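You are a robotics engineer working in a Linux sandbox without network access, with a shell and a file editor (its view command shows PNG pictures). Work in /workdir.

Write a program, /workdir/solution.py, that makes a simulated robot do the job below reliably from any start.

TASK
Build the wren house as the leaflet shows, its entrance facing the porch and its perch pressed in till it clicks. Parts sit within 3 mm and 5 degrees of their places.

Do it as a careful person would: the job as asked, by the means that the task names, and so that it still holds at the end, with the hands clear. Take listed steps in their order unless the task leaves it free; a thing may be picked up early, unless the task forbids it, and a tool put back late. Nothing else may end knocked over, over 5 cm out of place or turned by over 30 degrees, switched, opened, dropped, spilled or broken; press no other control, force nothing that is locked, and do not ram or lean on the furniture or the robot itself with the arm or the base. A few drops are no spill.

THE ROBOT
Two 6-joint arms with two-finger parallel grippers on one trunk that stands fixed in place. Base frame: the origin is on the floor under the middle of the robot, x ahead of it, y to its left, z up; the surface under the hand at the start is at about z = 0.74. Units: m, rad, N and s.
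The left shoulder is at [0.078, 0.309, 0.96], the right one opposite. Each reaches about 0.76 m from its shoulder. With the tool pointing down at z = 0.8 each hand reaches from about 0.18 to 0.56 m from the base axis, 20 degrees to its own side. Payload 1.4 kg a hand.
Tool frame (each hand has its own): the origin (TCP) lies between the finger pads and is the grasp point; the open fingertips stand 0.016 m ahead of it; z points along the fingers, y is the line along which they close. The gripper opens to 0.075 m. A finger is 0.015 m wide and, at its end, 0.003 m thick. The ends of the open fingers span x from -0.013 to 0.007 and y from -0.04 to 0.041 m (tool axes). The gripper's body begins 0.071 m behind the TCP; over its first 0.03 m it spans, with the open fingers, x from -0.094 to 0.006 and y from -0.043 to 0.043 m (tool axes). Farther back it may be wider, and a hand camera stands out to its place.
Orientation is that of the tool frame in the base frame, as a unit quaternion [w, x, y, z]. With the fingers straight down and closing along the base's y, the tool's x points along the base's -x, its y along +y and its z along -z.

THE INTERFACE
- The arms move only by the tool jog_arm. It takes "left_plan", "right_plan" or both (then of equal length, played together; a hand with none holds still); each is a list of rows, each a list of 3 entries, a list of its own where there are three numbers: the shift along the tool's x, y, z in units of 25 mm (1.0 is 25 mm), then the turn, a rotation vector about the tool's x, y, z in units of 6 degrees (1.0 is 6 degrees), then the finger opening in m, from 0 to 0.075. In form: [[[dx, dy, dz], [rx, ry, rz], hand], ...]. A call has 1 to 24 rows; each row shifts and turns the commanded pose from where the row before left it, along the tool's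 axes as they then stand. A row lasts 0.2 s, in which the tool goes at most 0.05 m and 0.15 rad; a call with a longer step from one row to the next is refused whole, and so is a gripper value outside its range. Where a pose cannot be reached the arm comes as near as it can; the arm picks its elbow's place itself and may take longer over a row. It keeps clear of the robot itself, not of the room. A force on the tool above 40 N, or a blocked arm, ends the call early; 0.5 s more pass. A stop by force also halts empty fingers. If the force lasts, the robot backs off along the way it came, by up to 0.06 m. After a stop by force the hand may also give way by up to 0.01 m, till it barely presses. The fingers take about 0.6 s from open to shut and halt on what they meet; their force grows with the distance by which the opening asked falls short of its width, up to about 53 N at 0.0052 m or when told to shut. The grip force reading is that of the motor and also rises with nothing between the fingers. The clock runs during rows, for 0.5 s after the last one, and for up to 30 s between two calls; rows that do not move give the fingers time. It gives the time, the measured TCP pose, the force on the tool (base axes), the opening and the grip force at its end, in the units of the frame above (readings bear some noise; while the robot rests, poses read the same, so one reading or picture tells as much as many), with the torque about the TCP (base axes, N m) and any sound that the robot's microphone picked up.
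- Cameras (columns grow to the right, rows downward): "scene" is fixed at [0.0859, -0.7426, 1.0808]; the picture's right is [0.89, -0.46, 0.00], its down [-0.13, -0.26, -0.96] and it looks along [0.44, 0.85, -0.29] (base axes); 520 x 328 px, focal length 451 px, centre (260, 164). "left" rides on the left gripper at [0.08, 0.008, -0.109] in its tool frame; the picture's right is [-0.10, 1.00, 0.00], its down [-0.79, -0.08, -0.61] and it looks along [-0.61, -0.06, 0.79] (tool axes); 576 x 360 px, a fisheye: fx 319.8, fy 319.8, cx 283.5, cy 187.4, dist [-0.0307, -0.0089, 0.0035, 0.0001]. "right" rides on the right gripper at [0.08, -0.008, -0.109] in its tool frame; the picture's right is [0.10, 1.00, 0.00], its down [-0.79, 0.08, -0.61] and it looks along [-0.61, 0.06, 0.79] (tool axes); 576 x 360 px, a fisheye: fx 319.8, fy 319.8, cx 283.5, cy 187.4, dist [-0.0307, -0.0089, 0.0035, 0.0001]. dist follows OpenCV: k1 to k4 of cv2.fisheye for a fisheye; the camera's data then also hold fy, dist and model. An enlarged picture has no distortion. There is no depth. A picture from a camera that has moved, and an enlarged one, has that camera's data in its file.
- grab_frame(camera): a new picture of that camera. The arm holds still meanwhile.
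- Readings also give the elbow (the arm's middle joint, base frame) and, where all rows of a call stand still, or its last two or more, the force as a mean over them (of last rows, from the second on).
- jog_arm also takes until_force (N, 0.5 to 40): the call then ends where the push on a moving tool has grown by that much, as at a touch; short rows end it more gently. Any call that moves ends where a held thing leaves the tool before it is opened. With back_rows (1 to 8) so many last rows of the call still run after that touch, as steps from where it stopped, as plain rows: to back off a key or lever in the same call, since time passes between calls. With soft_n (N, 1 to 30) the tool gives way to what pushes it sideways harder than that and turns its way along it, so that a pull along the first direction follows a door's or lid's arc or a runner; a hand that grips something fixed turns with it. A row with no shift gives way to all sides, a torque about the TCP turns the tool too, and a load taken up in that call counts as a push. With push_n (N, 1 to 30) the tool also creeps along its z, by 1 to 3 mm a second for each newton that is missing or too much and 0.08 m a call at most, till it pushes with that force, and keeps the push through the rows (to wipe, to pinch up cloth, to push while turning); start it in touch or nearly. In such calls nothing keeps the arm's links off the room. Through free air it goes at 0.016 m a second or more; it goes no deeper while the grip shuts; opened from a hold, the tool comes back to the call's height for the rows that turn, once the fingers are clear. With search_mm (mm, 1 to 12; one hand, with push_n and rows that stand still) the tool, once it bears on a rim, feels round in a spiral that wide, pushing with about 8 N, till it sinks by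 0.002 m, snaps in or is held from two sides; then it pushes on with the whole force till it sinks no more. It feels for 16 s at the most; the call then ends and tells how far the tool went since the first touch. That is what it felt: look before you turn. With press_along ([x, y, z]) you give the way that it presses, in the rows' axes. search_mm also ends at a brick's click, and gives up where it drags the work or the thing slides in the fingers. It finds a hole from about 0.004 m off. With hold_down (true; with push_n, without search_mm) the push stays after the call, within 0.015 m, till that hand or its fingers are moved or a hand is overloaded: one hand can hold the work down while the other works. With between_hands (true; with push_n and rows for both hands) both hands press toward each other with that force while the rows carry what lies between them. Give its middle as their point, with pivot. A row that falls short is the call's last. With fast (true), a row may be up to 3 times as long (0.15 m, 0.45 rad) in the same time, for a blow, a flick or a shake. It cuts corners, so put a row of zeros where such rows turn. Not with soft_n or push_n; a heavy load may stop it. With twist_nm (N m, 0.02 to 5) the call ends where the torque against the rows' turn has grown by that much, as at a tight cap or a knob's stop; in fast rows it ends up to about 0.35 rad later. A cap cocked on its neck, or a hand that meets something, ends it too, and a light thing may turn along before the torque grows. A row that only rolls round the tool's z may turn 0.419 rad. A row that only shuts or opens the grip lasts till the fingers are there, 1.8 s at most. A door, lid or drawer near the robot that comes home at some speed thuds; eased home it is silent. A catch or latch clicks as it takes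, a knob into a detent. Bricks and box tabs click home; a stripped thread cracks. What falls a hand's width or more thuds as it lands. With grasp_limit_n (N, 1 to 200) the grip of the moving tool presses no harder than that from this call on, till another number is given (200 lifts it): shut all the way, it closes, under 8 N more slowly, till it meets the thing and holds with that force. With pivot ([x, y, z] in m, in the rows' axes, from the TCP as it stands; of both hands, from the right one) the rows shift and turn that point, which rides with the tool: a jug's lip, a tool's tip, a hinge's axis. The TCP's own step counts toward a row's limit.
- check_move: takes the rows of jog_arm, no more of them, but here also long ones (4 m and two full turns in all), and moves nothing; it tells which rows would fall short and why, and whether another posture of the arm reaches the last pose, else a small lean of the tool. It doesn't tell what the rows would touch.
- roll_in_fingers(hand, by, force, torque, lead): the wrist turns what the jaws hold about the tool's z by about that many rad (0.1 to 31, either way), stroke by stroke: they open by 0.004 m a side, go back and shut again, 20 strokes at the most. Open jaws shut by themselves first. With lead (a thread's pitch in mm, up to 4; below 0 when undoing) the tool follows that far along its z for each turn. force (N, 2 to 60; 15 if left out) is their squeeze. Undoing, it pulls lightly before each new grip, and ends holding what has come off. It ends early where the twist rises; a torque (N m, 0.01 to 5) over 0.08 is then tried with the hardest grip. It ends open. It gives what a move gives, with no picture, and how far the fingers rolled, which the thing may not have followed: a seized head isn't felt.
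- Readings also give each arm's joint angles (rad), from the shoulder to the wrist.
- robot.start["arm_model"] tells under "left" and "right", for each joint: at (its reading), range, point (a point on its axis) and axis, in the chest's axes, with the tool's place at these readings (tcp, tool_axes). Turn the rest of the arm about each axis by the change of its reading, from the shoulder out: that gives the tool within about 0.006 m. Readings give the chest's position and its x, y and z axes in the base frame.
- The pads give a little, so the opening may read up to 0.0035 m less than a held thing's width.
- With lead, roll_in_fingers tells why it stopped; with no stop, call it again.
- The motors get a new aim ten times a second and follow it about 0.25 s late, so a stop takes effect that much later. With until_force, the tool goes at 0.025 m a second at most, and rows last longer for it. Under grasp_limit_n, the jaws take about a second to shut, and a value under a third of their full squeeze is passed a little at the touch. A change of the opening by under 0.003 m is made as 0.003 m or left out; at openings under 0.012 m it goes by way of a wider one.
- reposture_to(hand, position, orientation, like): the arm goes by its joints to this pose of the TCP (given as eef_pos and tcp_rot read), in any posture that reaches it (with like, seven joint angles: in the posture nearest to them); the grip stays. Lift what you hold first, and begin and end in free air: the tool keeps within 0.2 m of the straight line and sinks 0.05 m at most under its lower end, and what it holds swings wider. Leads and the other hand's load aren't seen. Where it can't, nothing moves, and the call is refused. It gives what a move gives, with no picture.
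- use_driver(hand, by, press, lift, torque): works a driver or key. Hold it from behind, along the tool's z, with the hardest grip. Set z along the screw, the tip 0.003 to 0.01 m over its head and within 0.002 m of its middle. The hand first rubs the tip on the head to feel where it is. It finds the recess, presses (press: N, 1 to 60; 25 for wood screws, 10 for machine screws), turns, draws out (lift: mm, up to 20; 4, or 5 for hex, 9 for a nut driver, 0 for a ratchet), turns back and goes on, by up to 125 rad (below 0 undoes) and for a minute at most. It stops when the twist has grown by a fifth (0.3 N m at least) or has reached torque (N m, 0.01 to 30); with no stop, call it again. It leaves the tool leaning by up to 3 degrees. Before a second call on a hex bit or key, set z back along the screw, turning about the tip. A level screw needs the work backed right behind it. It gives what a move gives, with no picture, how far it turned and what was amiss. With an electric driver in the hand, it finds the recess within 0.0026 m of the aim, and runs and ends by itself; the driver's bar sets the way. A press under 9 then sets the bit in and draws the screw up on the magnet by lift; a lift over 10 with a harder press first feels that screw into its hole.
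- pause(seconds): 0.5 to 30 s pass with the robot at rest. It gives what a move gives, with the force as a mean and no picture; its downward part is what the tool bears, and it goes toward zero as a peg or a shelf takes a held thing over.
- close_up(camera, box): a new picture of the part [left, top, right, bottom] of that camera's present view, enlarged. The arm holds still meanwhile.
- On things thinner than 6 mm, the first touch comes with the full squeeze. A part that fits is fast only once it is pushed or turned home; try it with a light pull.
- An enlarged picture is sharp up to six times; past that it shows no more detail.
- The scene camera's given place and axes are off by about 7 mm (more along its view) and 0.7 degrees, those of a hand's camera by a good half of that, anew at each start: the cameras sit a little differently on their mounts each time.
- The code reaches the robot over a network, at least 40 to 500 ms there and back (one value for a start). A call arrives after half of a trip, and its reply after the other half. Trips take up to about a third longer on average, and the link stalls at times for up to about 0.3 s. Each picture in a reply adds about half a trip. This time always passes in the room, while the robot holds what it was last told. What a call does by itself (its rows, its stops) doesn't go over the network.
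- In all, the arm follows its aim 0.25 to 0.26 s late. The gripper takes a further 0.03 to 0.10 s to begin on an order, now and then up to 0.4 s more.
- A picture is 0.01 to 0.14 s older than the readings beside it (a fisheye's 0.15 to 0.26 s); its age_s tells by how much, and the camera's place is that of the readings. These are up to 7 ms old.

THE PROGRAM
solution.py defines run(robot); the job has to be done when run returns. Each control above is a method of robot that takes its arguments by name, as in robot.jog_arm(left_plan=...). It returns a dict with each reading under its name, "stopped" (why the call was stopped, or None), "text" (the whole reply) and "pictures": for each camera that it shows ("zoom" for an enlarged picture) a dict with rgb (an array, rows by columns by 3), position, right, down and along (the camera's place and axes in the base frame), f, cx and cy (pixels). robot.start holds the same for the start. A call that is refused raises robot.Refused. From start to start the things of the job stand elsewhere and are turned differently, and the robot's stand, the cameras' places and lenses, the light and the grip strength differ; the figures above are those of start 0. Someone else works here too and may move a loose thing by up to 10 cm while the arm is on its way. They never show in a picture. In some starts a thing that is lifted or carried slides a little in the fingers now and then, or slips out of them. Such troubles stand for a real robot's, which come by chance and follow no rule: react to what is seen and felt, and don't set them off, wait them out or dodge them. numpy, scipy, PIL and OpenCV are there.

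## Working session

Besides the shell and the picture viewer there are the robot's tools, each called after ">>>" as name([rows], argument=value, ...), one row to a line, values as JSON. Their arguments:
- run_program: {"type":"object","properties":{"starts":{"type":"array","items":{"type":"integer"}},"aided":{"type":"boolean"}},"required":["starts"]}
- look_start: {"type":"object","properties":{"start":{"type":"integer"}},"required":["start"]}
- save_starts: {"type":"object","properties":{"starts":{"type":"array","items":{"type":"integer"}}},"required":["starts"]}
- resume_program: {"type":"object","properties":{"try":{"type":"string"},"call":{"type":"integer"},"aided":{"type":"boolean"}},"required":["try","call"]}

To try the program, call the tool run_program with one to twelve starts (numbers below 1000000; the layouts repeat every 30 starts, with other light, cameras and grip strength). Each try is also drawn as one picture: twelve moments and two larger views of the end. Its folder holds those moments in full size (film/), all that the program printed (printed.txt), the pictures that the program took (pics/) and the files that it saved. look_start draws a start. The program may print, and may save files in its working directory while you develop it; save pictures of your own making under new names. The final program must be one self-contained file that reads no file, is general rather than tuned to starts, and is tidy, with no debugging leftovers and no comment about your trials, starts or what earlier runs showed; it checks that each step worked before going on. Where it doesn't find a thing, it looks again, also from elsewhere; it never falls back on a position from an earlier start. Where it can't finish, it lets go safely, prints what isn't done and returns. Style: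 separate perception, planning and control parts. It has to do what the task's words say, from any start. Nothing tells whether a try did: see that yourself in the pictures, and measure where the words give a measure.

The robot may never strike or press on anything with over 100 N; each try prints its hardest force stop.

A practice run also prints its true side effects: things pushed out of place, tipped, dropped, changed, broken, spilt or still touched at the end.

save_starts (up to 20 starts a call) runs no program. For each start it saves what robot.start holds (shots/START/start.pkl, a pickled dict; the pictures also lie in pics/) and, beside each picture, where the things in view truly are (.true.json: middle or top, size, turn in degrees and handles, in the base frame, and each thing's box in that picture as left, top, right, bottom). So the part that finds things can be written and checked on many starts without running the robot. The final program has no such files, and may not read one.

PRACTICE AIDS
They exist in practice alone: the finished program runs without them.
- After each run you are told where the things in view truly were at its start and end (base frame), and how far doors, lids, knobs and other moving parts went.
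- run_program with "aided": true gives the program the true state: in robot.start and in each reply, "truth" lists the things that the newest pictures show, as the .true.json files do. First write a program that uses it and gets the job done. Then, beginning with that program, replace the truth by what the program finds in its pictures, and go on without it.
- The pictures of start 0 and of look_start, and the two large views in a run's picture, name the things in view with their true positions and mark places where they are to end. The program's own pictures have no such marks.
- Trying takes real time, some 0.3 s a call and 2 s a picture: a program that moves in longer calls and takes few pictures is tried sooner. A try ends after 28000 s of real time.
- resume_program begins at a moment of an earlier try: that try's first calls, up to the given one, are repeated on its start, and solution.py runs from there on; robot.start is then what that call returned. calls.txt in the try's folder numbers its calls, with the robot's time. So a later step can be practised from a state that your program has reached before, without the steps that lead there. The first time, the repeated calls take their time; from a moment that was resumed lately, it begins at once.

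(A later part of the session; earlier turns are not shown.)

>>> run_program(starts=[409,415,421,423,425,427,429,431,433,435], aided=true)

```text
start 409: the program ran to its end; ended at 656 s after 402 calls; force stops 0; side effects: none; picture: runs/053_start409/film.png
truly, at the start (base frame, m): wren house floor middle [0.402, 0.09, 0.749], turned 37.0 degrees; plain gable middle [0.499, 0.335, 0.828], turned -96.0 degrees; entrance gable middle [0.429, 0.342, 0.828], turned -96.0 degrees; wren house wall middle [0.354, 0.349, 0.803], turned -96.0 degrees; roof panel middle [0.406, -0.126, 0.759], turned -123.0 degrees; wren house wall middle [0.285, 0.356, 0.803], turned -96.0 degrees; roof panel middle [0.444, -0.316, 0.759], turned -26.0 degrees; ridge beam middle [0.291, -0.203, 0.758], turned 6.0 degrees; perch middle [0.298, -0.318, 0.776], turned 96.0 degrees; roof parts board middle [0.394, -0.228, 0.751], turned -84.0 degrees; slotted wall board middle [0.389, 0.346, 0.752], turned -96.0 degrees
truly, at the end (base frame, m): wren house floor middle [0.402, 0.09, 0.749], turned 37.0 degrees; plain gable middle [0.363, 0.141, 0.821], turned 37.0 degrees; entrance gable middle [0.429, 0.342, 0.828], turned -96.0 degrees; wren house wall middle [0.482, -0.13, 0.765], turned -66.0 degrees; roof panel middle [0.406, -0.126, 0.759], turned -123.0 degrees; wren house wall middle [0.285, 0.356, 0.803], turned -96.0 degrees; roof panel middle [0.444, -0.316, 0.759], turned -26.0 degrees; ridge beam middle [0.291, -0.203, 0.758], turned 6.0 degrees; perch middle [0.298, -0.318, 0.776], turned 96.0 degrees; slotted wall board middle [0.389, 0.346, 0.752], turned -96.0 degrees; roof parts board middle [0.394, -0.228, 0.751], turned -84.0 degrees
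the wall slipped out of the fingers
the wall is not seen where it should be
Not in place: wall, wall, entrance gable, roof panel, roof panel, ridge beam, perch.

start 415: the program ran to its end; ended at 637 s after 313 calls; force stops 0; side effects: wren roof1 is still touched; picture: runs/053_start415/film.png
truly, at the start (base frame, m): wren house floor middle [0.29, 0.136, 0.749], turned 89.0 degrees; plain gable middle [0.452, 0.39, 0.828], turned -90.0 degrees; entrance gable middle [0.382, 0.39, 0.828], turned -90.0 degrees; wren house wall middle [0.307, 0.39, 0.803], turned -90.0 degrees; roof panel middle [0.397, -0.111, 0.759], turned -90.0 degrees; wren house wall middle [0.237, 0.39, 0.803], turned -90.0 degrees; roof panel middle [0.366, -0.231, 0.759], turned -108.0 degrees; ridge beam middle [0.242, -0.135, 0.758], turned 0.0 degrees; perch middle [0.27, -0.242, 0.755], turned 11.0 degrees; slotted wall board middle [0.342, 0.39, 0.752], turned -90.0 degrees; roof parts board middle [0.342, -0.17, 0.751], turned -90.0 degrees
truly, at the end (base frame, m): wren house floor middle [0.3, 0.137, 0.749], turned 178.0 degrees; plain gable middle [0.299, 0.072, 0.821], turned 179.0 degrees; entrance gable middle [0.301, 0.172, 0.821], turned 178.0 degrees; wren house wall middle [0.25, 0.124, 0.796], turned 88.0 degrees; roof panel middle [0.351, 0.121, 0.868], turned -1.0 degrees; wren house wall middle [0.349, 0.121, 0.796], turned 88.0 degrees; roof panel middle [0.178, 0.131, 0.779], turned 0.0 degrees; ridge beam middle [0.242, -0.135, 0.758], turned 0.0 degrees; perch middle [0.27, -0.242, 0.755], turned 11.0 degrees; slotted wall board middle [0.342, 0.39, 0.752], turned -90.0 degrees; roof parts board middle [0.342, -0.17, 0.751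], turned -90.0 degrees
the entrance gable slipped out of the fingers
the roof panel slipped out of the fingers
the roof panel can be neither taken nor pushed
the roof panel can be neither taken nor pushed
the roof panel can be neither taken nor pushed
the roof panel can be neither taken nor pushed
the roof panel can be neither taken nor pushed
the roof panel can be neither taken nor pushed
the roof panel can be neither taken nor pushed
the roof panel can be neither taken nor pushed
the roof panel can be neither taken nor pushed
the right hand does not get to where it should
the right hand does not get to where it should
the right hand does not get to where it should
the right hand does not get to where it should
the right hand does not get to where it should
Not in place: roof panel, ridge beam, perch.

start 421: the program ran to its end; ended at 684 s after 370 calls; force stops 0; side effects: none; picture: runs/053_start421/film.png
truly, at the start (base frame, m): wren house floor middle [0.454, -0.018, 0.749], turned 101.0 degrees; plain gable middle [0.495, 0.239, 0.828], turned -100.0 degrees; entrance gable middle [0.426, 0.251, 0.828], turned -100.0 degrees; wren house wall middle [0.352, 0.264, 0.803], turned -100.0 degrees; roof panel middle [0.451, -0.229, 0.759], turned -95.0 degrees; wren house wall middle [0.283, 0.277, 0.803], turned -100.0 degrees; roof panel middle [0.481, -0.355, 0.759], turned -116.0 degrees; ridge beam middle [0.295, -0.24, 0.758], turned -5.0 degrees; perch middle [0.347, -0.282, 0.755], turned 144.0 degrees; roof parts board middle [0.391, -0.283, 0.751], turned -95.0 degrees; slotted wall board middle [0.387, 0.258, 0.752], turned -100.0 degrees
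truly, at the end (base frame, m): wren house floor middle [0.337, 0.037, 0.749], turned 150.0 degrees; plain gable middle [0.304, -0.018, 0.821], turned 150.0 degrees; entrance gable middle [0.354, 0.067, 0.821], turned 150.0 degrees; wren house wall middle [0.373, 0.0, 0.796], turned 60.0 degrees; roof panel middle [0.374, -0.001, 0.868], turned -30.0 degrees; roof panel middle [0.285, 0.05, 0.868], turned 150.0 degrees; ridge beam middle [0.329, 0.025, 0.892], turned -30.0 degrees; roof parts board middle [0.391, -0.283, 0.751], turned -95.0 degrees; slotted wall board middle [0.387, 0.258, 0.752], turned -100.0 degrees
the plain gable slipped out of the fingers
the plain gable is not seen where it should be
the fingers missed the plain gable
the roof panel slipped out of the fingers
The house is built, and the perch has clicked.

start 423: the program ran to its end; ended at 736 s after 415 calls; force stops 0; side effects: none; picture: runs/053_start423/film.png
truly, at the start (base frame, m): wren house floor middle [0.53, 0.018, 0.749], turned 85.0 degrees; plain gable middle [0.602, 0.29, 0.828], turned -90.0 degrees; entrance gable middle [0.532, 0.29, 0.828], turned -90.0 degrees; wren house wall middle [0.457, 0.29, 0.803], turned -90.0 degrees; roof panel middle [0.533, -0.181, 0.759], turned -10.0 degrees; wren house wall middle [0.387, 0.29, 0.803], turned -90.0 degrees; roof panel middle [0.515, -0.367, 0.759], turned -63.0 degrees; ridge beam middle [0.395, -0.249, 0.758], turned -1.0 degrees; perch middle [0.462, -0.187, 0.755], turned -44.0 degrees; slotted wall board middle [0.492, 0.29, 0.752], turned -90.0 degrees; roof parts board middle [0.494, -0.286, 0.751], turned -91.0 degrees
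truly, at the end (base frame, m): wren house floor middle [0.435, 0.029, 0.749], turned 148.0 degrees; plain gable middle [0.401, -0.026, 0.821], turned -32.0 degrees; entrance gable middle [0.453, 0.058, 0.821], turned 148.0 degrees; roof panel middle [0.383, 0.043, 0.868], turned 148.0 degrees; roof panel middle [0.471, -0.011, 0.868], turned -32.0 degrees; ridge beam middle [0.427, 0.016, 0.892], turned 149.0 degrees; perch middle [0.463, 0.074, 0.794], turned 148.0 degrees; slotted wall board middle [0.492, 0.29, 0.752], turned -90.0 degrees; roof parts board middle [0.494, -0.286, 0.751], turned -91.0 degrees
the plain gable slipped out of the fingers
the wall slipped out of the fingers
the ridge beam slipped out of the fingers
the perch slipped out of the fingers
The house is built, and the perch has clicked.

start 425: the program ran to its end; ended at 574 s after 380 calls; force stops 0; side effects: none; picture: runs/053_start425/film.png
truly, at the start (base frame, m): wren house floor middle [0.295, 0.151, 0.749], turned 150.0 degrees; plain gable middle [0.452, 0.39, 0.828], turned -90.0 degrees; entrance gable middle [0.382, 0.39, 0.828], turned -90.0 degrees; wren house wall middle [0.307, 0.39, 0.803], turned -90.0 degrees; roof panel middle [0.343, -0.08, 0.759], turned 14.0 degrees; wren house wall middle [0.237, 0.39, 0.803], turned -90.0 degrees; roof panel middle [0.427, -0.259, 0.759], turned -54.0 degrees; ridge beam middle [0.244, -0.138, 0.758], turned 1.0 degrees; perch middle [0.278, -0.278, 0.755], turned 85.0 degrees; roof parts board middle [0.345, -0.17, 0.751], turned -89.0 degrees; slotted wall board middle [0.342, 0.39, 0.752], turned -90.0 degrees; wren house leaflet middle [0.654, 0.194, 0.873], turned -81.0 degrees
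truly, at the end (base frame, m): wren house floor middle [0.328, 0.139, 0.749], turned 44.0 degrees; plain gable middle [0.283, 0.186, 0.821], turned 44.0 degrees; entrance gable middle [0.352, 0.115, 0.821], turned 44.0 degrees; wren house wall middle [0.353, 0.185, 0.796], turned 134.0 degrees; roof panel middle [0.354, 0.186, 0.868], turned 44.0 degrees; wren house wall middle [0.282, 0.115, 0.796], turned -46.0 degrees; roof panel middle [0.281, 0.114, 0.868], turned -136.0 degrees; ridge beam middle [0.318, 0.15, 0.892], turned 45.0 degrees; perch middle [0.365, 0.101, 0.794], turned -137.0 degrees; slotted wall board middle [0.342, 0.39, 0.752], turned -90.0 degrees; roof parts board middle [0.345, -0.17, 0.751], turned -89.0 degrees
the wall slipped out of the fingers
the roof panel slipped out of the fingers
The house is built, and the perch has clicked.

start 427: the program ran to its end; ended at 564 s after 365 calls; force stops 0; side effects: none; picture: runs/053_start427/film.png
truly, at the start (base frame, m): wren house floor middle [0.385, 0.09, 0.749], turned 21.0 degrees; plain gable middle [0.449, 0.358, 0.828], turned -103.0 degrees; entrance gable middle [0.381, 0.373, 0.828], turned -103.0 degrees; wren house wall middle [0.308, 0.39, 0.803], turned -103.0 degrees; roof panel middle [0.393, -0.099, 0.759], turned 85.0 degrees; wren house wall middle [0.239, 0.406, 0.803], turned -103.0 degrees; roof panel middle [0.417, -0.268, 0.759], turned 171.0 degrees; ridge beam middle [0.247, -0.146, 0.758], turned -4.0 degrees; perch middle [0.293, -0.08, 0.755], turned 125.0 degrees; slotted wall board middle [0.342, 0.382, 0.752], turned -103.0 degrees; roof parts board middle [0.344, -0.188, 0.751], turned -94.0 degrees; wren house leaflet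 middle [0.663, 0.07, 0.873], turned -95.0 degrees
truly, at the end (base frame, m): wren house floor middle [0.382, 0.088, 0.749], turned 38.0 degrees; plain gable middle [0.342, 0.139, 0.821], turned -142.0 degrees; entrance gable middle [0.404, 0.061, 0.821], turned 38.0 degrees; roof panel middle [0.413, 0.131, 0.868], turned 38.0 degrees; wren house wall middle [0.334, 0.069, 0.796], turned 128.0 degrees; roof panel middle [0.333, 0.068, 0.868], turned -142.0 degrees; ridge beam middle [0.373, 0.1, 0.892], turned 39.0 degrees; perch middle [0.415, 0.046, 0.794], turned 38.0 degrees; slotted wall board middle [0.342, 0.382, 0.752], turned -103.0 degrees; roof parts board middle [0.344, -0.188, 0.751], turned -94.0 degrees
a move was refused: row 1 steps farther than a row can; nothing moved
the wall slipped out of the fingers
the perch slipped out of the fingers
The house is built, and the perch has clicked.

start 429: the program ran to its end; ended at 439 s after 285 calls; force stops 0; side effects: none; picture: runs/053_start429/film.png
truly, at the start (base frame, m): wren house floor middle [0.285, -0.022, 0.749], turned 66.0 degrees; plain gable middle [0.447, 0.227, 0.828], turned -95.0 degrees; entrance gable middle [0.377, 0.233, 0.828], turned -95.0 degrees; wren house wall middle [0.303, 0.239, 0.803], turned -95.0 degrees; roof panel middle [0.422, -0.237, 0.759], turned 90.0 degrees; wren house wall middle [0.233, 0.244, 0.803], turned -95.0 degrees; roof panel middle [0.44, -0.387, 0.759], turned -118.0 degrees; ridge beam middle [0.238, -0.269, 0.758], turned -3.0 degrees; perch middle [0.328, -0.413, 0.755], turned -122.0 degrees; roof parts board middle [0.336, -0.309, 0.751], turned -93.0 degrees; slotted wall board middle [0.337, 0.236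, 0.752], turned -95.0 degrees; wren house leaflet middle [0.657, -0.078, 0.873], turned -90.0 degrees
truly, at the end (base frame, m): wren house floor middle [0.302, -0.07, 0.749], turned 0.0 degrees; plain gable middle [0.302, -0.006, 0.821], turned 0.0 degrees; entrance gable middle [0.303, -0.105, 0.821], turned 0.0 degrees; wren house wall middle [0.352, -0.055, 0.796], turned -90.0 degrees; roof panel middle [0.354, -0.055, 0.868], turned 0.0 degrees; wren house wall middle [0.252, -0.056, 0.796], turned -90.0 degrees; roof panel middle [0.251, -0.055, 0.868], turned -180.0 degrees; ridge beam middle [0.303, -0.055, 0.892], turned 1.0 degrees; perch middle [0.303, -0.124, 0.794], turned 176.0 degrees; roof parts board middle [0.336, -0.309, 0.751], turned -93.0 degrees; slotted wall board middle [0.337, 0.236, 0.752], turned -95.0 degrees
The house is built, and the perch has clicked.

start 431: the program ran to its end; ended at 960 s after 353 calls; force stops 0; side effects: wren roof1 on the floor; picture: runs/053_start431/film.png
truly, at the start (base frame, m): wren house floor middle [0.451, 0.011, 0.749], turned -80.0 degrees; plain gable middle [0.55, 0.325, 0.828], turned -90.0 degrees; entrance gable middle [0.48, 0.324, 0.828], turned -90.0 degrees; wren house wall middle [0.405, 0.324, 0.803], turned -90.0 degrees; roof panel middle [0.487, -0.216, 0.759], turned -89.0 degrees; wren house wall middle [0.335, 0.323, 0.803], turned -90.0 degrees; roof panel middle [0.511, -0.355, 0.759], turned 156.0 degrees; ridge beam middle [0.334, -0.216, 0.758], turned -156.0 degrees; perch middle [0.365, -0.377, 0.755], turned 104.0 degrees; slotted wall board middle [0.44, 0.324, 0.752], turned -90.0 degrees; roof parts board middle [0.433, -0.276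, 0.751], turned -89.0 degrees
truly, at the end (base frame, m): wren house floor middle [0.382, 0.017, 0.749], turned 152.0 degrees; plain gable middle [0.352, -0.04, 0.821], turned -28.0 degrees; entrance gable middle [0.399, 0.048, 0.821], turned 152.0 degrees; wren house wall middle [0.419, -0.02, 0.796], turned -118.0 degrees; roof panel middle [0.487, -0.216, 0.759], turned -89.0 degrees; wren house wall middle [0.331, 0.028, 0.796], turned 62.0 degrees; roof panel middle [0.302, 0.083, 0.034], turned 83.0 degrees; ridge beam middle [0.334, -0.216, 0.758], turned -156.0 degrees; perch middle [0.365, -0.377, 0.755], turned 105.0 degrees; slotted wall board middle [0.44, 0.324, 0.752], turned -90.0 degrees; roof parts board middle [0.433, -0.276, 0.751], turned -89.0 degrees
the wall slipped out of the fingers
the roof panel slipped out of the fingers
the roof panel is not to be found
the roof panel is not to be found
the roof panel is not to be found
the roof panel is not to be found
the roof panel is not to be found
Not in place: roof panel, roof panel, ridge beam, perch.

start 433: the program ran to its end; ended at 541 s after 328 calls; force stops 0; side effects: none; picture: runs/053_start433/film.png
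truly, at the start (base frame, m): wren house floor middle [0.306, 0.092, 0.749], turned 50.0 degrees; plain gable middle [0.447, 0.375, 0.828], turned -93.0 degrees; entrance gable middle [0.377, 0.379, 0.828], turned -93.0 degrees; wren house wall middle [0.302, 0.384, 0.803], turned -93.0 degrees; roof panel middle [0.393, -0.119, 0.759], turned 57.0 degrees; wren house wall middle [0.232, 0.388, 0.803], turned -93.0 degrees; roof panel middle [0.419, -0.306, 0.759], turned 68.0 degrees; ridge beam middle [0.234, -0.128, 0.758], turned 172.0 degrees; perch middle [0.267, -0.302, 0.755], turned 58.0 degrees; roof parts board middle [0.338, -0.206, 0.751], turned -94.0 degrees; slotted wall board middle [0.337, 0.382, 0.752], turned -93.0 degrees; wren house leaflet middle [0.636, 0.046, 0.873], turned -95.0 degrees
truly, at the end (base frame, m): wren house floor middle [0.313, 0.07, 0.749], turned 33.0 degrees; plain gable middle [0.278, 0.125, 0.821], turned -147.0 degrees; entrance gable middle [0.332, 0.041, 0.821], turned 33.0 degrees; wren house wall middle [0.346, 0.11, 0.796], turned 123.0 degrees; roof panel middle [0.348, 0.111, 0.868], turned 33.0 degrees; wren house wall middle [0.262, 0.056, 0.796], turned 122.0 degrees; roof panel middle [0.261, 0.056, 0.868], turned -147.0 degrees; ridge beam middle [0.305, 0.083, 0.892], turned -147.0 degrees; perch middle [0.358, -0.01, 0.76], turned -91.0 degrees; slotted wall board middle [0.337, 0.382, 0.752], turned -93.0 degrees; roof parts board middle [0.338, -0.206, 0.751], turned -94.0 degrees
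the roof panel is not seen where it should be
the perch slipped out of the fingers
the perch can be neither taken nor pushed
the perch is not seen where it should be
the perch can be neither taken nor pushed
the perch can be neither taken nor pushed
the perch is not seen where it should be
the perch can be neither taken nor pushed
the perch can be neither taken nor pushed
the perch is not seen where it should be
the perch can be neither taken nor pushed
the perch can be neither taken nor pushed
Not in place: perch.

start 435: the program ran to its end; ended at 564 s after 350 calls; force stops 0; side effects: none; picture: runs/053_start435/film.png
truly, at the start (base frame, m): wren house floor middle [0.469, 0.113, 0.749], turned 74.0 degrees; plain gable middle [0.498, 0.351, 0.828], turned -92.0 degrees; entrance gable middle [0.428, 0.353, 0.828], turned -92.0 degrees; wren house wall middle [0.353, 0.356, 0.803], turned -92.0 degrees; roof panel middle [0.419, -0.149, 0.759], turned -8.0 degrees; wren house wall middle [0.283, 0.358, 0.803], turned -92.0 degrees; roof panel middle [0.461, -0.316, 0.759], turned 89.0 degrees; ridge beam middle [0.268, -0.15, 0.758], turned -169.0 degrees; perch middle [0.287, -0.301, 0.755], turned 52.0 degrees; roof parts board middle [0.376, -0.249, 0.751], turned -84.0 degrees; slotted wall board middle [0.388, 0.354, 0.752], turned -92.0 degrees
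truly, at the end (base frame, m): wren house floor middle [0.395, 0.109, 0.749], turned 44.0 degrees; plain gable middle [0.35, 0.156, 0.821], turned 44.0 degrees; entrance gable middle [0.419, 0.085, 0.821], turned 44.0 degrees; roof panel middle [0.421, 0.156, 0.868], turned 44.0 degrees; wren house wall middle [0.348, 0.086, 0.796], turned 134.0 degrees; roof panel middle [0.347, 0.085, 0.868], turned -136.0 degrees; ridge beam middle [0.384, 0.12, 0.892], turned -135.0 degrees; perch middle [0.432, 0.071, 0.794], turned -137.0 degrees; slotted wall board middle [0.388, 0.354, 0.752], turned -92.0 degrees; roof parts board middle [0.376, -0.249, 0.751], turned -84.0 degrees
a move was refused: row 1 steps farther than a row can; nothing moved
a move was refused: row 1 steps farther than a row can; nothing moved
the entrance gable slipped out of the fingers
the perch slipped out of the fingers
The house is built, and the perch has clicked.
```

```bash
cd /workdir; ls dev/DROP*; grep -n -B14 "refused" runs/053_start427/log.txt | cut -c1-220 | head -40; grep -n -B10 "refused" runs/053_start435/log.txt | cut -c1-220 | head -60
```

```text
dev/DROP
113-         v021l sight rack ok 0.95/473 [-0.5 -0.8  0.2 -0.1  0.1 -0. ] s1
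114-       l p[299.1 391.6 852.1] lag[-0.2  0.7  1.6  0.2 -0.3  0. ] F[0.1 0.  0.1] gap 34.2   
115-         v022l sight rack ok 0.95/504 [-0.3 -0.4 -0.4 -0.1  0.1 -0. ] s2
116-       l p[299.3 390.4 848.1] lag[0.6 0.4 0.3 0.1 0.1 0. ] F[0.2 0.4 0.6] gap 34.2   
117-       l p[299.1 390.3 847.2] lag[ 0.4  0.2  0.8 -0.1  0.1  0. ] F[-1.2  0.1  0.1] gap 9.0   
118- 110.8 #64 WITHDRAW left
119-       l p[298.2 389.  883.5] lag[ 1.4  0.7 -0.7  0.1 -0.   0.2] F[ 1.  1. -1.] gap 9.0   
120- 112.4 #65 DELIVER wall
121-       l p[405.9 170.  963.8] lag[ 12.1  19.1 -91.9  -3.7   0.1  -7.1] F[-1.  1. -1.] gap 9.0   
122-       l p[418.1 131.7 879.7] lag[-1.   1.4 -1.4 -0.5  0.1  0.2] F[-0.3 -0.8  0.8] gap 9.0   
123-   => DROP wall [421.4 129.7 798.1]
124-       l p[418.1 131.7 878.7] lag[ 0.3  0.   1.   0.   0.1 -0.3] F[-0.7 -0.   0.8] gap 21.2   
125-       l p[418.2 131.7 878.6] lag[-0.1  0.   0.1 -0.  -0.   0. ] F[-0.6  0.4  0.4] gap 21.2   
126-       l p[418.5 131.5 878.8] lag[-0.4  0.1 -0.1 -0.1 -0.1 -0.1] F[-1.1  0.6 -0.1] gap 8.6   
127:!! a move was refused: row 1 steps farther than a row can; nothing moved
119-       l p[280.7 357.8 848.2] lag[-0. -0.  0.  0. -0.  0.] F[-0.3  0.  -0.3] gap 9.1   
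120- 113.4 #64 WITHDRAW left
121-       l p[281.9 358.2 884.5] lag[-0.4 -1.1 -0.3  0.1  0.   0.1] F[ 1.  -0.1 -1.1] gap 9.1   
122- 115.0 #65 DELIVER wall
123-       l p[431.7 110.8 932.5] lag[-55.   59.2 -37.9  -3.  -13.6 -27.8] F[-2.   0.6 -0.2] gap 9.1   
124-       l p[363.   89.5 879.3] lag[ 0.9  1.4  1.3 -0.5  0.1  0.3] F[0.7 0.3 0. ] gap 9.1   
125-   => DROP wall [368.3  84.1 797.2]
126-       l p[363.   89.7 879.3] lag[ 0.1  0.1 -0.   0.   0.1  0.1] F[ 0.1  0.  -0.2] gap 21.1   
127-       l p[362.9  89.6 878.9] lag[ 0.2 -0.1  0.4  0.1 -0.1  0.1] F[-0.2  0.1 -0.1] gap 21.1   
128-       l p[363.   89.7 879. ] lag[-0.   0.1 -0.1 -0.1  0.  -0.1] F[0.1 0.  0.2] gap 8.8   
129:!! a move was refused: row 1 steps farther than a row can; nothing moved
--
221-       l p[425.5 356.6 877.9] lag[-0.   0.2  1.4  0.2 -0.1 -0. ] F[0.8 0.3 0.5] gap 9.4   
222- 210.2 #125 WITHDRAW left
223-       l p[425.6 356.9 912.5] lag[-0.4  0.   1.3 -0.1 -0.1 -0. ] F[-0.1  0.  -2.3] gap 9.4   
224- 211.8 #126 DELIVER entrance gable
225-       l p[478.  141.2 931.2] lag[ 79.    4.1 -28.8  -6.4   5.2 -50.3] F[-0.4  0.2  0. ] gap 9.4   
226-       l p[422.   85.6 902. ] lag[ 0.2  1.2  0.7 -0.  -0.4 -0.4] F[-0.8 -0.1 -1.5] gap 9.4   
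227-   => DROP entrance gable [421.5  84.9 789.1]
228-       l p[422.7  85.1 903. ] lag[ 0.1  0.9 -1.  -0.2  0.   0.2] F[-0.9  0.9 -0.5] gap 21.3   
229-       l p[422.9  85.  903.3] lag[ 0.   0.2 -0.3 -0.   0.   0. ] F[-1.1  0.8 -0.5] gap 21.3   
230-       l p[422.4  85.3 903.1] lag[-0.1 -0.5  0.3 -0.1  0.   0.2] F[ 1.3 -1.2  1.1] gap 9.1   
231:!! a move was refused: row 1 steps farther than a row can; nothing moved
```

```bash
cd /workdir; cat src/g_control.py; grep -n -A70 "DROP" runs/053_start409/log.txt | cut -c1-200 | head -150
```

```text
from f_plan import *

# ======================================================================================================================
# Control: the arms, the fingers and the cameras
# ======================================================================================================================

OPEN, SHUT = 0.075, 0.0
FINGER_BOX = [118, 60, 458, 330]
FINGERTIPS = np.array([(0, -15, 16), (0, 15, 16)]) * MM


def read_pose(reply, hand):
    w, x, y, z = reply[hand + "_tcp_rot"]
    return pose(Rotation.from_quat([x, y, z, w]).as_matrix(), reply[hand + "_eef_pos"])


class Drive:
    """The lost motion in an arm's joints: friction holds a motor back from its command, and play a link from its
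    motor, whose angle is read."""

    FRICTION = np.radians([0.05, 0.17, 0.08, 0.23, 0.3, 0.22])
    PLAY = np.radians([0.15, 0.04, 0.01, 0.01, 0.04, 0.03])

    def __init__(self, reading):
        self.reading, self.drag, self.slack = reading, np.zeros(6), np.zeros(6)

    @property
    def angles(self):
        return self.reading - self.slack

    def steps(self, path):
        """The steps of the command that take the links along a path of angles."""
        steps, lost = np.diff(np.vstack([self.angles, path]), axis=0), self.drag + self.slack
        for step in steps:
            more = (np.sign(step) * (self.FRICTION + self.PLAY) - lost) * np.minimum(np.abs(step) / np.radians(0.04), 1)
            lost += more
            step += more
        return steps

    def note(self, reading, steps=()):
        """Takes in a reading and the steps that the command has made since the last one."""
        motions = np.zeros((len(steps) + 1, 6))
        for motion, step in zip(motions, steps):
            drag = np.clip(self.drag + step, -self.FRICTION, self.FRICTION)
            motion[:], self.drag = step - (drag - self.drag), drag
        surplus, shares = reading - self.reading - motions.sum(0), np.abs(motions) + 1e-9
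        for motion in motions + surplus * shares / shares.sum(0):
            self.slack = np.clip(self.slack + motion, -self.PLAY, self.PLAY)
        self.reading, self.drag = reading, np.clip(self.drag - surplus / 2, -self.FRICTION, self.FRICTION)


class Control:
    """Talks to the robot and passes its readings on to the scene. The poses that it is given are true ones."""

    def __init__(self, robot):
        self.robot, start = robot, robot.start
        self.mounts = {hand: inv(read_pose(start, hand)) @ camera_of(start["pictures"][hand]) for hand in HANDS}
        lenses = {hand: View(start["pictures"][hand], (0, 0), hand, None, OPEN) for hand in HANDS}
        self.scene = Scene({hand: Kinematics(start, hand) for hand in HANDS}, self.mounts, lenses)
        self.first_pictures = {hand: [start["pictures"][hand]] for hand in HANDS}
        self.casts, self.clicked = {}, False
        self.openings = {hand: float(np.clip(start[hand + "_finger_gap"], SHUT, OPEN)) for hand in HANDS}
        self.drives = {hand: Drive(self.scene.arms[hand].inverse(read_pose(start, hand))[0]) for hand in HANDS}
        self._note(start, {})

    def _note(self, reply, steps):
        self.reply = reply
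        self._listen(reply)
        for hand, drive in self.drives.items():
            drive.note(self.scene.arms[hand].inverse(read_pose(reply, hand))[0], steps.get(hand, ()))
            if reply.get("stopped"):
                drive.drag[:] = 0
            self.scene.arm_moved(hand, drive.angles)
            self.scene.gap[hand] = max(reply[hand + "_finger_gap"], 0.0)

    def _listen(self, reply):
        self.clicked = self.clicked or bool(re.search("heard:.*(snap|click)", reply.get("text", "")))

    def jog(self, commands, **options):
        """One call, which takes each named hand's command from the first of its joint angles through the others."""
        plans = {}
        for hand, angles in commands.items():
            tools = self.scene.arms[hand].forward(angles)
            twists = np.array([twist_of(step) for step in inv(tools[:-1]) @ tools[1:]]).round(7)
            plans[hand + "_plan"] = [[(x[:3] / 0.025).tolist(), (x[3:] / np.radians(6)).tolist(), self.openings[hand]]
                                     for x in twists]
        try:
            reply = self.robot.jog_arm(**plans, **options)
        except self.robot.Refused as refusal:
            raise Setback(f"a move was refused: {refusal}")
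        steps = {hand: np.diff(angles, axis=0) for hand, angles in commands.items()}
        self._note(reply, {} if reply["stopped"] else steps)
        self._check_loads()
        return not reply["stopped"]

    def _play(self, hand, path, **options):
        """Takes an arm along a path of joint angles, one set for each row; tells whether it ran through."""
        drive = self.drives[hand]
        steps = drive.steps(path)
        return all(self.jog({hand: np.cumsum(np.vstack([drive.reading, steps[first:first + 24]]), axis=0)}, **options)
                   for first in range(0, len(steps), 24))

    def _check_loads(self):
        for hand in HANDS:
            load = self.scene.load(hand)
            if load is not None and self.openings[hand] == SHUT and self.scene.gap[hand] < 0.003:
                self.scene.drop(load)
                raise Setback(f"the {load.shape.name} slipped out of the fingers")

    def follow(self, hand, way):
        """Goes along a route, easing into and out of each of its legs."""
        arm, path = self.scene.arms[hand], []
        longest = np.array([0.03 if self.scene.load(hand) else 0.04, 0.13])
        for a, b in zip(way, way[1:]):
            tools = arm.forward(np.linspace(a, b, 13))
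            steps = np.array([twist_of(step) for step in inv(tools[:-1]) @ tools[1:]]).reshape(-1, 2, 3)
            rows = 12 * (np.linalg.norm(steps, axis=2) / longest).max()
            count = np.arange(1, int(np.ceil(rows)) + 3)
            shares = np.minimum(np.minimum(count, count[::-1]), 3)
            path += list(a + np.cumsum(shares)[:, None] / shares.sum() * (b - a))
        if not self._play(hand, path + path[-1:]):
            raise Setback(f"the {hand} arm was stopped on its way: {self.reply['stopped']}")

    def line(self, hand, tools, step):
        """Joint readings on straight lines through these poses of a tool, at most step apart."""
        now = self.scene.tool(hand)
        poses = []
        for T in tools:
            poses += list(between(now, T, int(max(travel(now, T) / step, apart(now, T)[1] / 6)) + 1))
            now = T
        if self.scene.margin(hand, np.array(poses)).min() < 0.3:
            raise Setback("a straight move is out of reach")
        return self.scene.angles(hand, np.array(poses))

    def move(self, hand, *tools, step=0.012, **options):
        """Goes straight to one pose after another; tells whether nothing stopped it."""
        path = list(self.line(hand, tools, step))
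        return self._play(hand, path + path[-1:], **options)

    def settle(self, hand, tool, miss, tolerance):
        """Goes straight to a pose and corrects till miss() is within the tolerance, or nearly so after some tries,
        or till the hand bears on something."""
        for count in range(10):
            if not self.move(hand, tool) or "out of reach" in self.reply["text"]:
                raise Setback(f"the {hand} hand does not get to where it should")
            bearing = count > 0 and np.linalg.norm(self.reply[hand + "_force"]) > 6
            if bearing or miss() < tolerance * (1 + count ** 2 / 30):
                break

    def fingers(self, hand, opening):
        opening = float(min(opening, OPEN))
        if opening != self.openings[hand]:
            self.openings[hand] = opening
            self._play(hand, [self.scene.q[hand]])

    def box_round(self, hand, points):
        """The part of a hand's picture that shows these points, or None if that is most of it."""
        lens = self.scene.lenses[hand]
        pixels = lens.project(apply(inv(self.scene.tool(hand) @ self.scene.mounts[hand]), points))
        half = np.maximum((pixels.max(0) - pixels.min(0)).max() / 2 + 30, 90)
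        if 2 * half > lens.size[1] - 20:
            return None
        middle = np.clip((pixels.max(0) + pixels.min(0)) / 2, half, lens.size - half)
        return [int(v) for v in np.r_[middle - half, middle + half]]

    def look(self, hand, box=None):
        """A view from a hand's camera, whole or of that box."""
        reply = self.robot.grab_frame(camera=hand) if box is None else self.robot.close_up(camera=hand, box=box)
        self._listen(reply)
        picture = reply["pictures"][hand if box is None else "zoom"]
        if len(self.first_pictures[hand]) < 4:
            self.first_pictures[hand].append(picture)
            self.casts[hand] = colour_cast(self.first_pictures[hand])
        self.drives[hand].note(self.scene.arms[hand].inverse(camera_of(picture) @ inv(self.mounts[hand]))[0])
        self.scene.arm_moved(hand, self.drives[hand].angles)
        return View(picture, self.casts[hand], hand, self.scene.q[hand], self.scene.gap[hand])


class Squeeze:
    """Hands that push by the softness of their joints, each at a point of its tool's frame and in a direction."""

    def __init__(self, control, pushes):
        self.control, self.scene, self.pushes = control, control.scene, pushes
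        self.starts = {hand: self.scene.tool(hand) for hand in pushes}
        self.commands = {hand: self.scene.q[hand] for hand in pushes}

    def _jog(self, commands):
        self.commands.update({hand: angles[-1] for hand, angles in commands.items()})
        if not self.control.jog(commands):
            self.commands = {hand: self.scene.q[hand] for hand in self.pushes}
            if not self.control.clicked:
                raise Setback(f"a push was stopped: {self.control.reply['stopped']}")

    def ground(self, hand):
        """How far a hand has gone in its direction."""
        point, direction = self.pushes[hand]
        return (apply(self.scene.tool(hand), point) - apply(self.starts[hand], point)) @ direction

    def to(self, newtons):
        """Goes smoothly over to this force. A soft hand strays sideways as it gains ground, so each is led back to the
        line that it began on."""
        commands = {}
        for hand, (point, direction) in self.pushes.items():
            rest = self.scene.angles(hand, pose(None, self.ground(hand) * direction) @ self.starts[hand])
            command = rest + self.scene.arms[hand].give(rest, point, newtons * direction)
            commands[hand] = self.commands[hand] + np.outer([0, 0.25, 0.5, 0.75, 1, 1], command - self.commands[hand])
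        self._jog(commands)

    def stir(self, hand, offsets):
        """Keeps up the force while one hand is led through these offsets, which begin and end with none."""
        angles = self.scene.angles(hand, np.array([pose(None, offset) @ self.scene.tool(hand) for offset in offsets]))
        angles += self.commands[hand] - angles[0]
        for first in range(0, len(angles) - 1, 24):
            self._jog({hand: angles[first:first + 25]})
```

```bash
cd /workdir; grep -n "!!\|DROP" runs/053_start409/log.txt | head; sed -n '/DELIVER wall/,$p' runs/053_start409/log.txt | cut -c1-190 | head -130
```

```text
120:!! the wall slipped out of the fingers
584:!! the wall is not seen where it should be
589:!! Not in place: wall, wall, entrance gable, roof panel, roof panel, ridge beam, perch.
 111.3 #64 DELIVER wall
       l p[478.1 240.4 885.9] lag[ 57.7 101.7 -31.5 -12.5   0.6 -33.2] F[2.1 0.1 0.2] gap 0.0  stopped in row 20 (left hand): the held thing left the tool; the comma 
!! the wall slipped out of the fingers
 117.5 #65 WITHDRAW left
       l p[477.1 239.9 892.8] lag[ 1.  -0.3  0.8  0.   0.2  0.1] F[ 0.2  0.2 -1.4] gap 0.0   
 118.5 #66 WITHDRAW right
 118.5 #66 FIND wall
         v022l sight floor ok 0.96/281 [ 0.1  0.1 -0.2 -0.1  0.1 -0. ] s2
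         v022l sight rack ok 0.91/72 [-1.7  3.2 -0.3  1.   0.  -1. ] s52
         v022l sight tray ok 0.90/52 [ 0.2 -1.   0.4  0.  -0.  -0.1] s2
       l p[410.5 270.9 903.9] lag[-1.9  0.5 -1.7 -0.2 -0.2  0. ] F[ 1.7 -0.8  0.3] gap 0.0   
       l p[410.5 271.6 904.8] lag[-0.1  0.7 -0.9  0.3 -0.3 -0. ] F[ 0.4 -0.1 -0.2] gap 74.9   
         v023l sight floor ok 0.94/447 [ 0.3  0.2 -0.2  0.1  0.   0.1] s1
         v023l sight rack ok 0.93/251 [ 2.2 -1.4  0.1 -0.2 -0.   0.7] s10
         v023l sight tray ok 0.80/51 [ 0.5  0.2  0.8  0.1 -0.1  0.1] s10
         v023l search wall FAIL 0.83/64  
       l p[397.2 282.1 889.9] lag[ 1.2  1.6  1.5 -0.1 -0.1 -0.1] F[ 1.5 -0.5  0.2] gap 74.9   
         v024l sight floor ok 0.92/98 [ 1.3  0.6 -0.4  0.1 -0.1  0.1] s2
         v024l sight rack ok 0.83/274 [ 0.8 -1.6  0.3 -0.3 -0.   0.1] s14
         v024l search wall ok 0.99/86 [63.   4.7 20.2 -2.  87.6 10.5] s-1
         v025l sight wall ok 0.92/84 [-1.   0.   0.1  0.4  0.9 -0.8] s1
 133.4 #73 FETCH wall
 133.4 #73 TAKE wall grip[-31.8   0.   80.8 166.3  -0.   68.9]
       l p[396.7 281.5 890.2] lag[-0.  -0.  -0.1 -0.1  0.1 -0. ] F[ 0.2 -0.1  0.2] gap 34.0   
       l p[342.4 271.6 869.4] lag[-0.2 -1.4 -0.3  0.2 -0.   0.3] F[1.9 0.  0.7] gap 34.0   
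         v026l sight wall ok 0.96/100 [-7.8  3.2  4.7  0.1  0.6 -0.6] s10
       l p[337.4 270.  828.9] lag[-0.1  0.5  0.2 -0.5  0.1  0.1] F[ 0.1 -0.1 -0.2] gap 34.0   
         v027l sight wall ok 0.97/64 [-0.2  0.3  0.2  0.   0.  -0. ] s1
       l p[336.9 268.9 824.6] lag[-0.3 -0.5 -0.3  0.1 -0.   0.1] F[-0.4  0.5  0.6] gap 34.0   
       l p[337.6 269.1 824.5] lag[-0.4  0.3  0.5  0.2 -0.  -0.2] F[-1.2 -0.1  0. ] gap 9.2   
 150.1 #80 WITHDRAW left
       l p[335.8 268.9 862.6] lag[ 2.6 -0.4  0.2  0.1 -0.1 -0. ] F[ 0.8  0.  -2.4] gap 9.2   
 151.8 #81 DELIVER wall
 151.8 #81 REGRIP wall
         v028l sight wall ok 0.99/67 [-0.6 -0.2 -0.5  0.   0.5 -0.2] s0
 151.8 #82 HAND_OVER wall  grip[  29.5   -0.    82.9 -173.9    0.    46.6]
       l p[ 418.7   44.1 1046.3] lag[-1.5  0.2  0.6 -0.3 -0.3 -0. ] F[-1.7  0.2 -0.4] gap 9.2   
 156.7 #83 TAKE wall grip[  29.5   -0.    82.9 -173.9    0.    46.6]
       r p[ 246.8 -410.8 1007.9] lag[ 0.  0. -0.  0. -0.  0.] F[0.  0.1 0.2] gap 34.0   
       r p[ 351.2  -23.9 1016.9] lag[-0.1 -0.1 -0.6 -0.1  0.2  0.3] F[0.5 0.  1.4] gap 34.0   
       r p[ 351.3  -23.7 1016.2] lag[ 0.2  0.5 -0.4 -0.1  0.2  0.3] F[-0.3 -0.1  1. ] gap 34.0   
         v029r sight wall FAIL 0.99/123  
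       r p[ 394.9   -7.2 1011.5] lag[ 1.9  2.4 -0.5 -0.2  0.1 -0.4] F[-0.7 -1.8  0.1] gap 34.0   
         v030r sight wall FAIL 0.91/113  
       r p[ 399.8   -4.3 1013.9] lag[-0.6  1.  -0.1 -0.5 -0.2  0.1] F[-1.1  0.   0.6] gap 34.0   
       r p[ 400.6   -5.3 1014.4] lag[-0.  -0.2  0.3  0.1  0.1  0. ] F[-0.8 -0.5 -0.2] gap 34.0   
       r p[ 401.9   -5.9 1016.2] lag[-0.5 -2.1  0.9  0.8  0.3  0.6] F[-0.4 -1.4  0.9] gap 9.2   
       l p[ 417.8   44.6 1045.3] lag[ 0.4 -0.6 -0.4  0.   0.2 -0.3] F[-1.2  0.4 -0.6] gap 23.1   
 170.9 #93 WITHDRAW left
       l p[ 400.3   82.  1082.7] lag[ 0.2 -0.9  0.3  0.6  0.2 -0.1] F[ 0.2  0.3 -1.4] gap 23.1   
       l p[ 247.6  411.  1006.3] lag[-2.6  1.  -1.3  0.2 -0.2 -0.1] F[ 0.3 -0.3 -0.1] gap 23.1   
 176.1 #95 DELIVER wall
 176.1 #95 REGRIP wall
         v031r sight wall ok 0.84/96 [-2.9 -0.4  1.3 -0.3  0.3 -0.1] s1
 176.1 #96 HAND_OVER wall  grip[-40.7   0.   48.8   0.  110.    0. ]
       r p[ 332.8  -38.4 1082.3] lag[ 0.5  3.4 -0.3 -0.7  0.5 -0.4] F[ 0.3 -0.1 -1.7] gap 9.2   
 179.1 #97 TAKE wall grip[-40.7   0.   48.8   0.  110.    0. ]
       l p[ 247.5  411.  1006.3] lag[ 0.  0.  0.  0. -0.  0.] F[ 0.7 -0.1  0. ] gap 23.1   
       l p[ 327.1   74.9 1085.4] lag[-1.4 -4.1 -0.2  0.7 -0.3 -0.2] F[ 1.4 -0.8  0.2] gap 23.1   
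       l p[ 326.7   74.4 1085.6] lag[-0.7 -0.1  0.1  0.1 -0.2  0.1] F[-0.3 -0.  -0.6] gap 30.0   
         v032l sight wall ok 0.93/84 [ 1.9 -4.3 -2.3 -0.2 -1.   0.2] s3
       l p[ 342.8   40.5 1067.6] lag[-0.  -0.7  0.4 -0.  -0.1  0.2] F[-0.7  0.7 -0.5] gap 30.0   
         v033l sight wall ok 0.93/86 [-0.2  0.2 -0.4  0.  -0.2  0.1] s1
       l p[ 345.2   36.1 1067.2] lag[-0.8  0.6  0.2 -0.4 -0.1  0.2] F[0.1 0.4 0.9] gap 30.0   
       l p[ 345.7   36.  1066.5] lag[ 0.6 -0.1  0.5  0.1  0.1 -0.1] F[-0.9  0.8  0.2] gap 8.9   
       r p[ 333.   -39.5 1081.5] lag[-0.5 -1.  -0.3 -0.  -0.3  0. ] F[-0.7 -0.5 -1.1] gap 23.1   
 191.0 #106 WITHDRAW right
       r p[ 298.3  -39.3 1121.9] lag[-0.4  0.  -1.1  0.2 -0.2 -0.2] F[-0.3 -0.2 -0.9] gap 23.1   
       r p[ 242.6 -411.5 1006.2] lag[ 2.5 -1.5 -1.2  0.1  0.3  0.2] F[-0.6  0.3 -0.5] gap 23.1   
 198.1 #108 DELIVER wall
 198.1 #108 REGRIP wall
         v034l sight wall ok 0.93/57 [-0.3  0.4 -0.2  0.2 -0.1 -0. ] s0
 198.1 #109 HAND_OVER wall  grip[   5.5   -0.    82.9 -173.9    0.    46.6]
       l p[ 343.    61.1 1000.2] lag[-2.  -1.3  0.6  0.1 -0.2 -0.2] F[-0.7 -1.3  0.8] gap 8.9   
 200.3 #110 TAKE wall grip[   5.5   -0.    82.9 -173.9    0.    46.6]
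       r p[ 242.6 -411.5 1006.2] lag[ 0. -0.  0.  0. -0. -0.] F[-0.4  0.4  0.1] gap 23.1   
       r p[ 303.2    9.5 1057.3] lag[ 0.8 -0.7 -0.3 -0.3  0.1  0.2] F[-0.6 -1.8 -0.6] gap 23.1   
       r p[ 303.3    9.7 1057.3] lag[-0.  -0.1  0.1 -0.  -0.  -0.3] F[-0.2 -0.4  0.3] gap 34.0   
         v035r sight wall ok 0.85/71 [-0.5  0.1  0.5  0.   0.1 -0.6] s1
       r p[ 324.8   10.2 1019.4] lag[-0.4  1.8  0.7 -0.   0.1  0.1] F[-0.8 -0.3  0.3] gap 34.0   
         v036r sight wall FAIL 0.97/109  
       r p[ 328.2    9.8 1016.1] lag[-0.5  0.2  0.4 -0.2 -0.1 -0.1] F[-1.6 -0.5 -1.7] gap 34.0   
       r p[ 328.7    9.9 1016.1] lag[ 0.1 -0.4  0.2  0.1 -0.2  0.1] F[-1.6 -0.9 -0.4] gap 9.2   
       l p[342.5  61.4 999. ] lag[-0. -0. -0.  0.  0. -0.] F[ 0.4 -0.1 -0.2] gap 23.1   
 212.9 #119 WITHDRAW left
       l p[ 330.1  101.3 1022.8] lag[ 0.5  1.  -0.  -0.5 -0.5  0.3] F[-0.9 -0.8 -0.7] gap 23.1   
       l p[ 246.3  410.9 1006. ] lag[-1.4  0.8 -1.  -0.2  0.   0. ] F[1.5 0.4 1. ] gap 23.1   
 219.6 #121 DELIVER wall
 219.6 #121 REGRIP wall
         v037r sight wall ok 0.86/102 [ 0.8 -0.1  1.5 -0.1 -0.5 -0.1] s0
 219.6 #122 HAND_OVER wall  grip[-40.7   0.   48.8   0.  110.    0. ]
       r p[ 348.4  -80.4 1019.5] lag[ 0.6  0.7  0.9 -0.1  0.2  0.1] F[0.8 0.2 0.7] gap 9.2   
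 221.9 #123 TAKE wall grip[-40.7   0.   48.8   0.  110.    0. ]
       l p[ 246.1  410.9 1005.8] lag[ 0.1  0.   0.   0.   0.  -0.1] F[ 1.1 -0.1  0.6] gap 23.1   
       l p[ 343.8    5.7 1033.1] lag[-0.3 -0.2  1.3  0.2 -0.   0.1] F[0.4 0.9 1. ] gap 23.1   
       l p[ 343.8    5.5 1033.4] lag[-0.3  0.2  0.  -0.1 -0.1  0.1] F[ 0.8 -0.3  0.3] gap 30.0   
         v038l sight wall ok 0.90/83 [ 0.2  1.5 -0.2  0.2  0.1 -0.1] s2
       l p[ 355.6  -22.  1008.5] lag[ 2.7 -1.1 -0.3 -0.1  0.3  0. ] F[-1.   0.8 -0.8] gap 30.0   
         v039l sight wall ok 0.93/86 [ 0.7  0.3  0.2  0.2  0.1 -0. ] s2
       l p[ 357.  -29. 1008.] lag[-0.6  0.3  0.2 -0.3 -0.1  0. ] F[-0.1  0.9 -0.5] gap 30.0   
       l p[ 357.1  -29.4 1007.9] lag[-0.2  0.   0.4  0.  -0.  -0.3] F[-0.3  0.6 -0. ] gap 8.9   
       r p[ 349.3  -82.3 1020.3] lag[-1.  -0.5 -0.5 -0.1 -0.  -0.2] F[-0.1  0.5 -0.4] gap 23.1   
 233.5 #132 WITHDRAW right
       r p[ 324.8  -81.4 1066.3] lag[-0.1 -0.3 -0.1  0.2 -0.2 -0.3] F[ 0.8 -0.1 -1.2] gap 23.1   
       r p[ 243.  -409.6 1006. ] lag[ 2.   0.2 -1.  -0.1  0.4  0.2] F[-1.   0.5 -0.6] gap 23.1   
 240.4 #134 DELIVER wall
 240.4 #134 REGRIP wall
         v040l sight wall ok 0.92/58 [-0.3  0.5 -0.5  0.2  0.5 -0.2] s1
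 240.4 #135 HAND_OVER wall  grip[   2.8    0.    82.7   -0.  -165.    -0. ]
       l p[ 412.3   11.7 1029.9] lag[ 1.3 -0.6 -1.  -0.1 -0.1  0.3] F[-2.6  0.5 -0.7] gap 8.9   
 242.5 #136 TAKE wall grip[   2.8    0.    82.7   -0.  -165.    -0. ]
       r p[ 243.  -409.6 1006.1] lag[-0.  0.  0.  0. -0.  0.] F[-0.7  0.5 -0.7] gap 23.1   
       r p[ 399.4  -49.6 1086. ] lag[-1.5 -1.3 -0.3 -0.2 -0.1 -0.4] F[-2.5 -1.1 -1.1] gap 23.1   
       r p[ 400.   -48.6 1086.2] lag[0.4 0.9 0.6 0.1 0.1 0. ] F[-1.8 -0.4 -1.1] gap 34.0   
         v041r sight wall ok 0.96/100 [ 0.3  0.4 -0.4  0.1 -0.1  0.1] s0
       r p[ 419.5  -42.4 1044.4] lag[-0.8 -2.4 -0.2  0.4 -0.1  0.7] F[-0.1 -0.2  1.5] gap 34.0   
         v042r sight wall ok 0.92/97 [ 0.8 -0.1  0.2 -0.  -0.1 -0.1] s2
       r p[ 423.6  -40.5 1040.4] lag[-0.7 -0.4  1.  -0.2 -0.   0. ] F[-0.3  0.3  1.6] gap 34.0   
       r p[ 424.   -40.4 1041.1] lag[-0.4  0.3  0.6 -0.  -0.  -0.1] F[-2.1 -0.1  0.1] gap 34.0   
       r p[ 423.7  -40.5 1040.5] lag[-0.2 -0.6  0.3  0.  -0.   0. ] F[-0.3  0.4  0.1] gap 8.9   
       l p[ 413.7   12.7 1030.5] lag[ 0.7  0.9 -0.3 -0.3  0.3 -0.1] F[-0.5  0.  -0.1] gap 23.1   
 254.5 #146 WITHDRAW left
       l p[ 390.8   37.4 1058.6] lag[-1.5  0.9  0.2 -0.2 -0.4 -0.4] F[ 2.1 -0.1  0.6] gap 23.1   
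       l p[ 247.   413.6 1006.7] lag[-2.   3.5 -1.7 -0.4  0.4  0.3] F[ 0.8 -0.6 -0.6] gap 23.1   
 260.1 #148 DELIVER wall
 260.1 #148 REGRIP wall
         v043r sight wall ok 0.80/48 [-0.2  0.1 -0.5  0.1 -0.2 -0. ] s0
 260.1 #149 HAND_OVER wall  grip[ -0.   12.6  -8.5  69.3 -69.3  69.3]
       r p[ 413.1   44.7 1039.9] lag[ 2.3 -1.5 -0.8  0.4  0.2  0.3] F[ 2.   1.4 -0.1] gap 8.9   
 264.5 #150 TAKE wall grip[ -0.   12.6  -8.5  69.3 -69.3  69.3]
```

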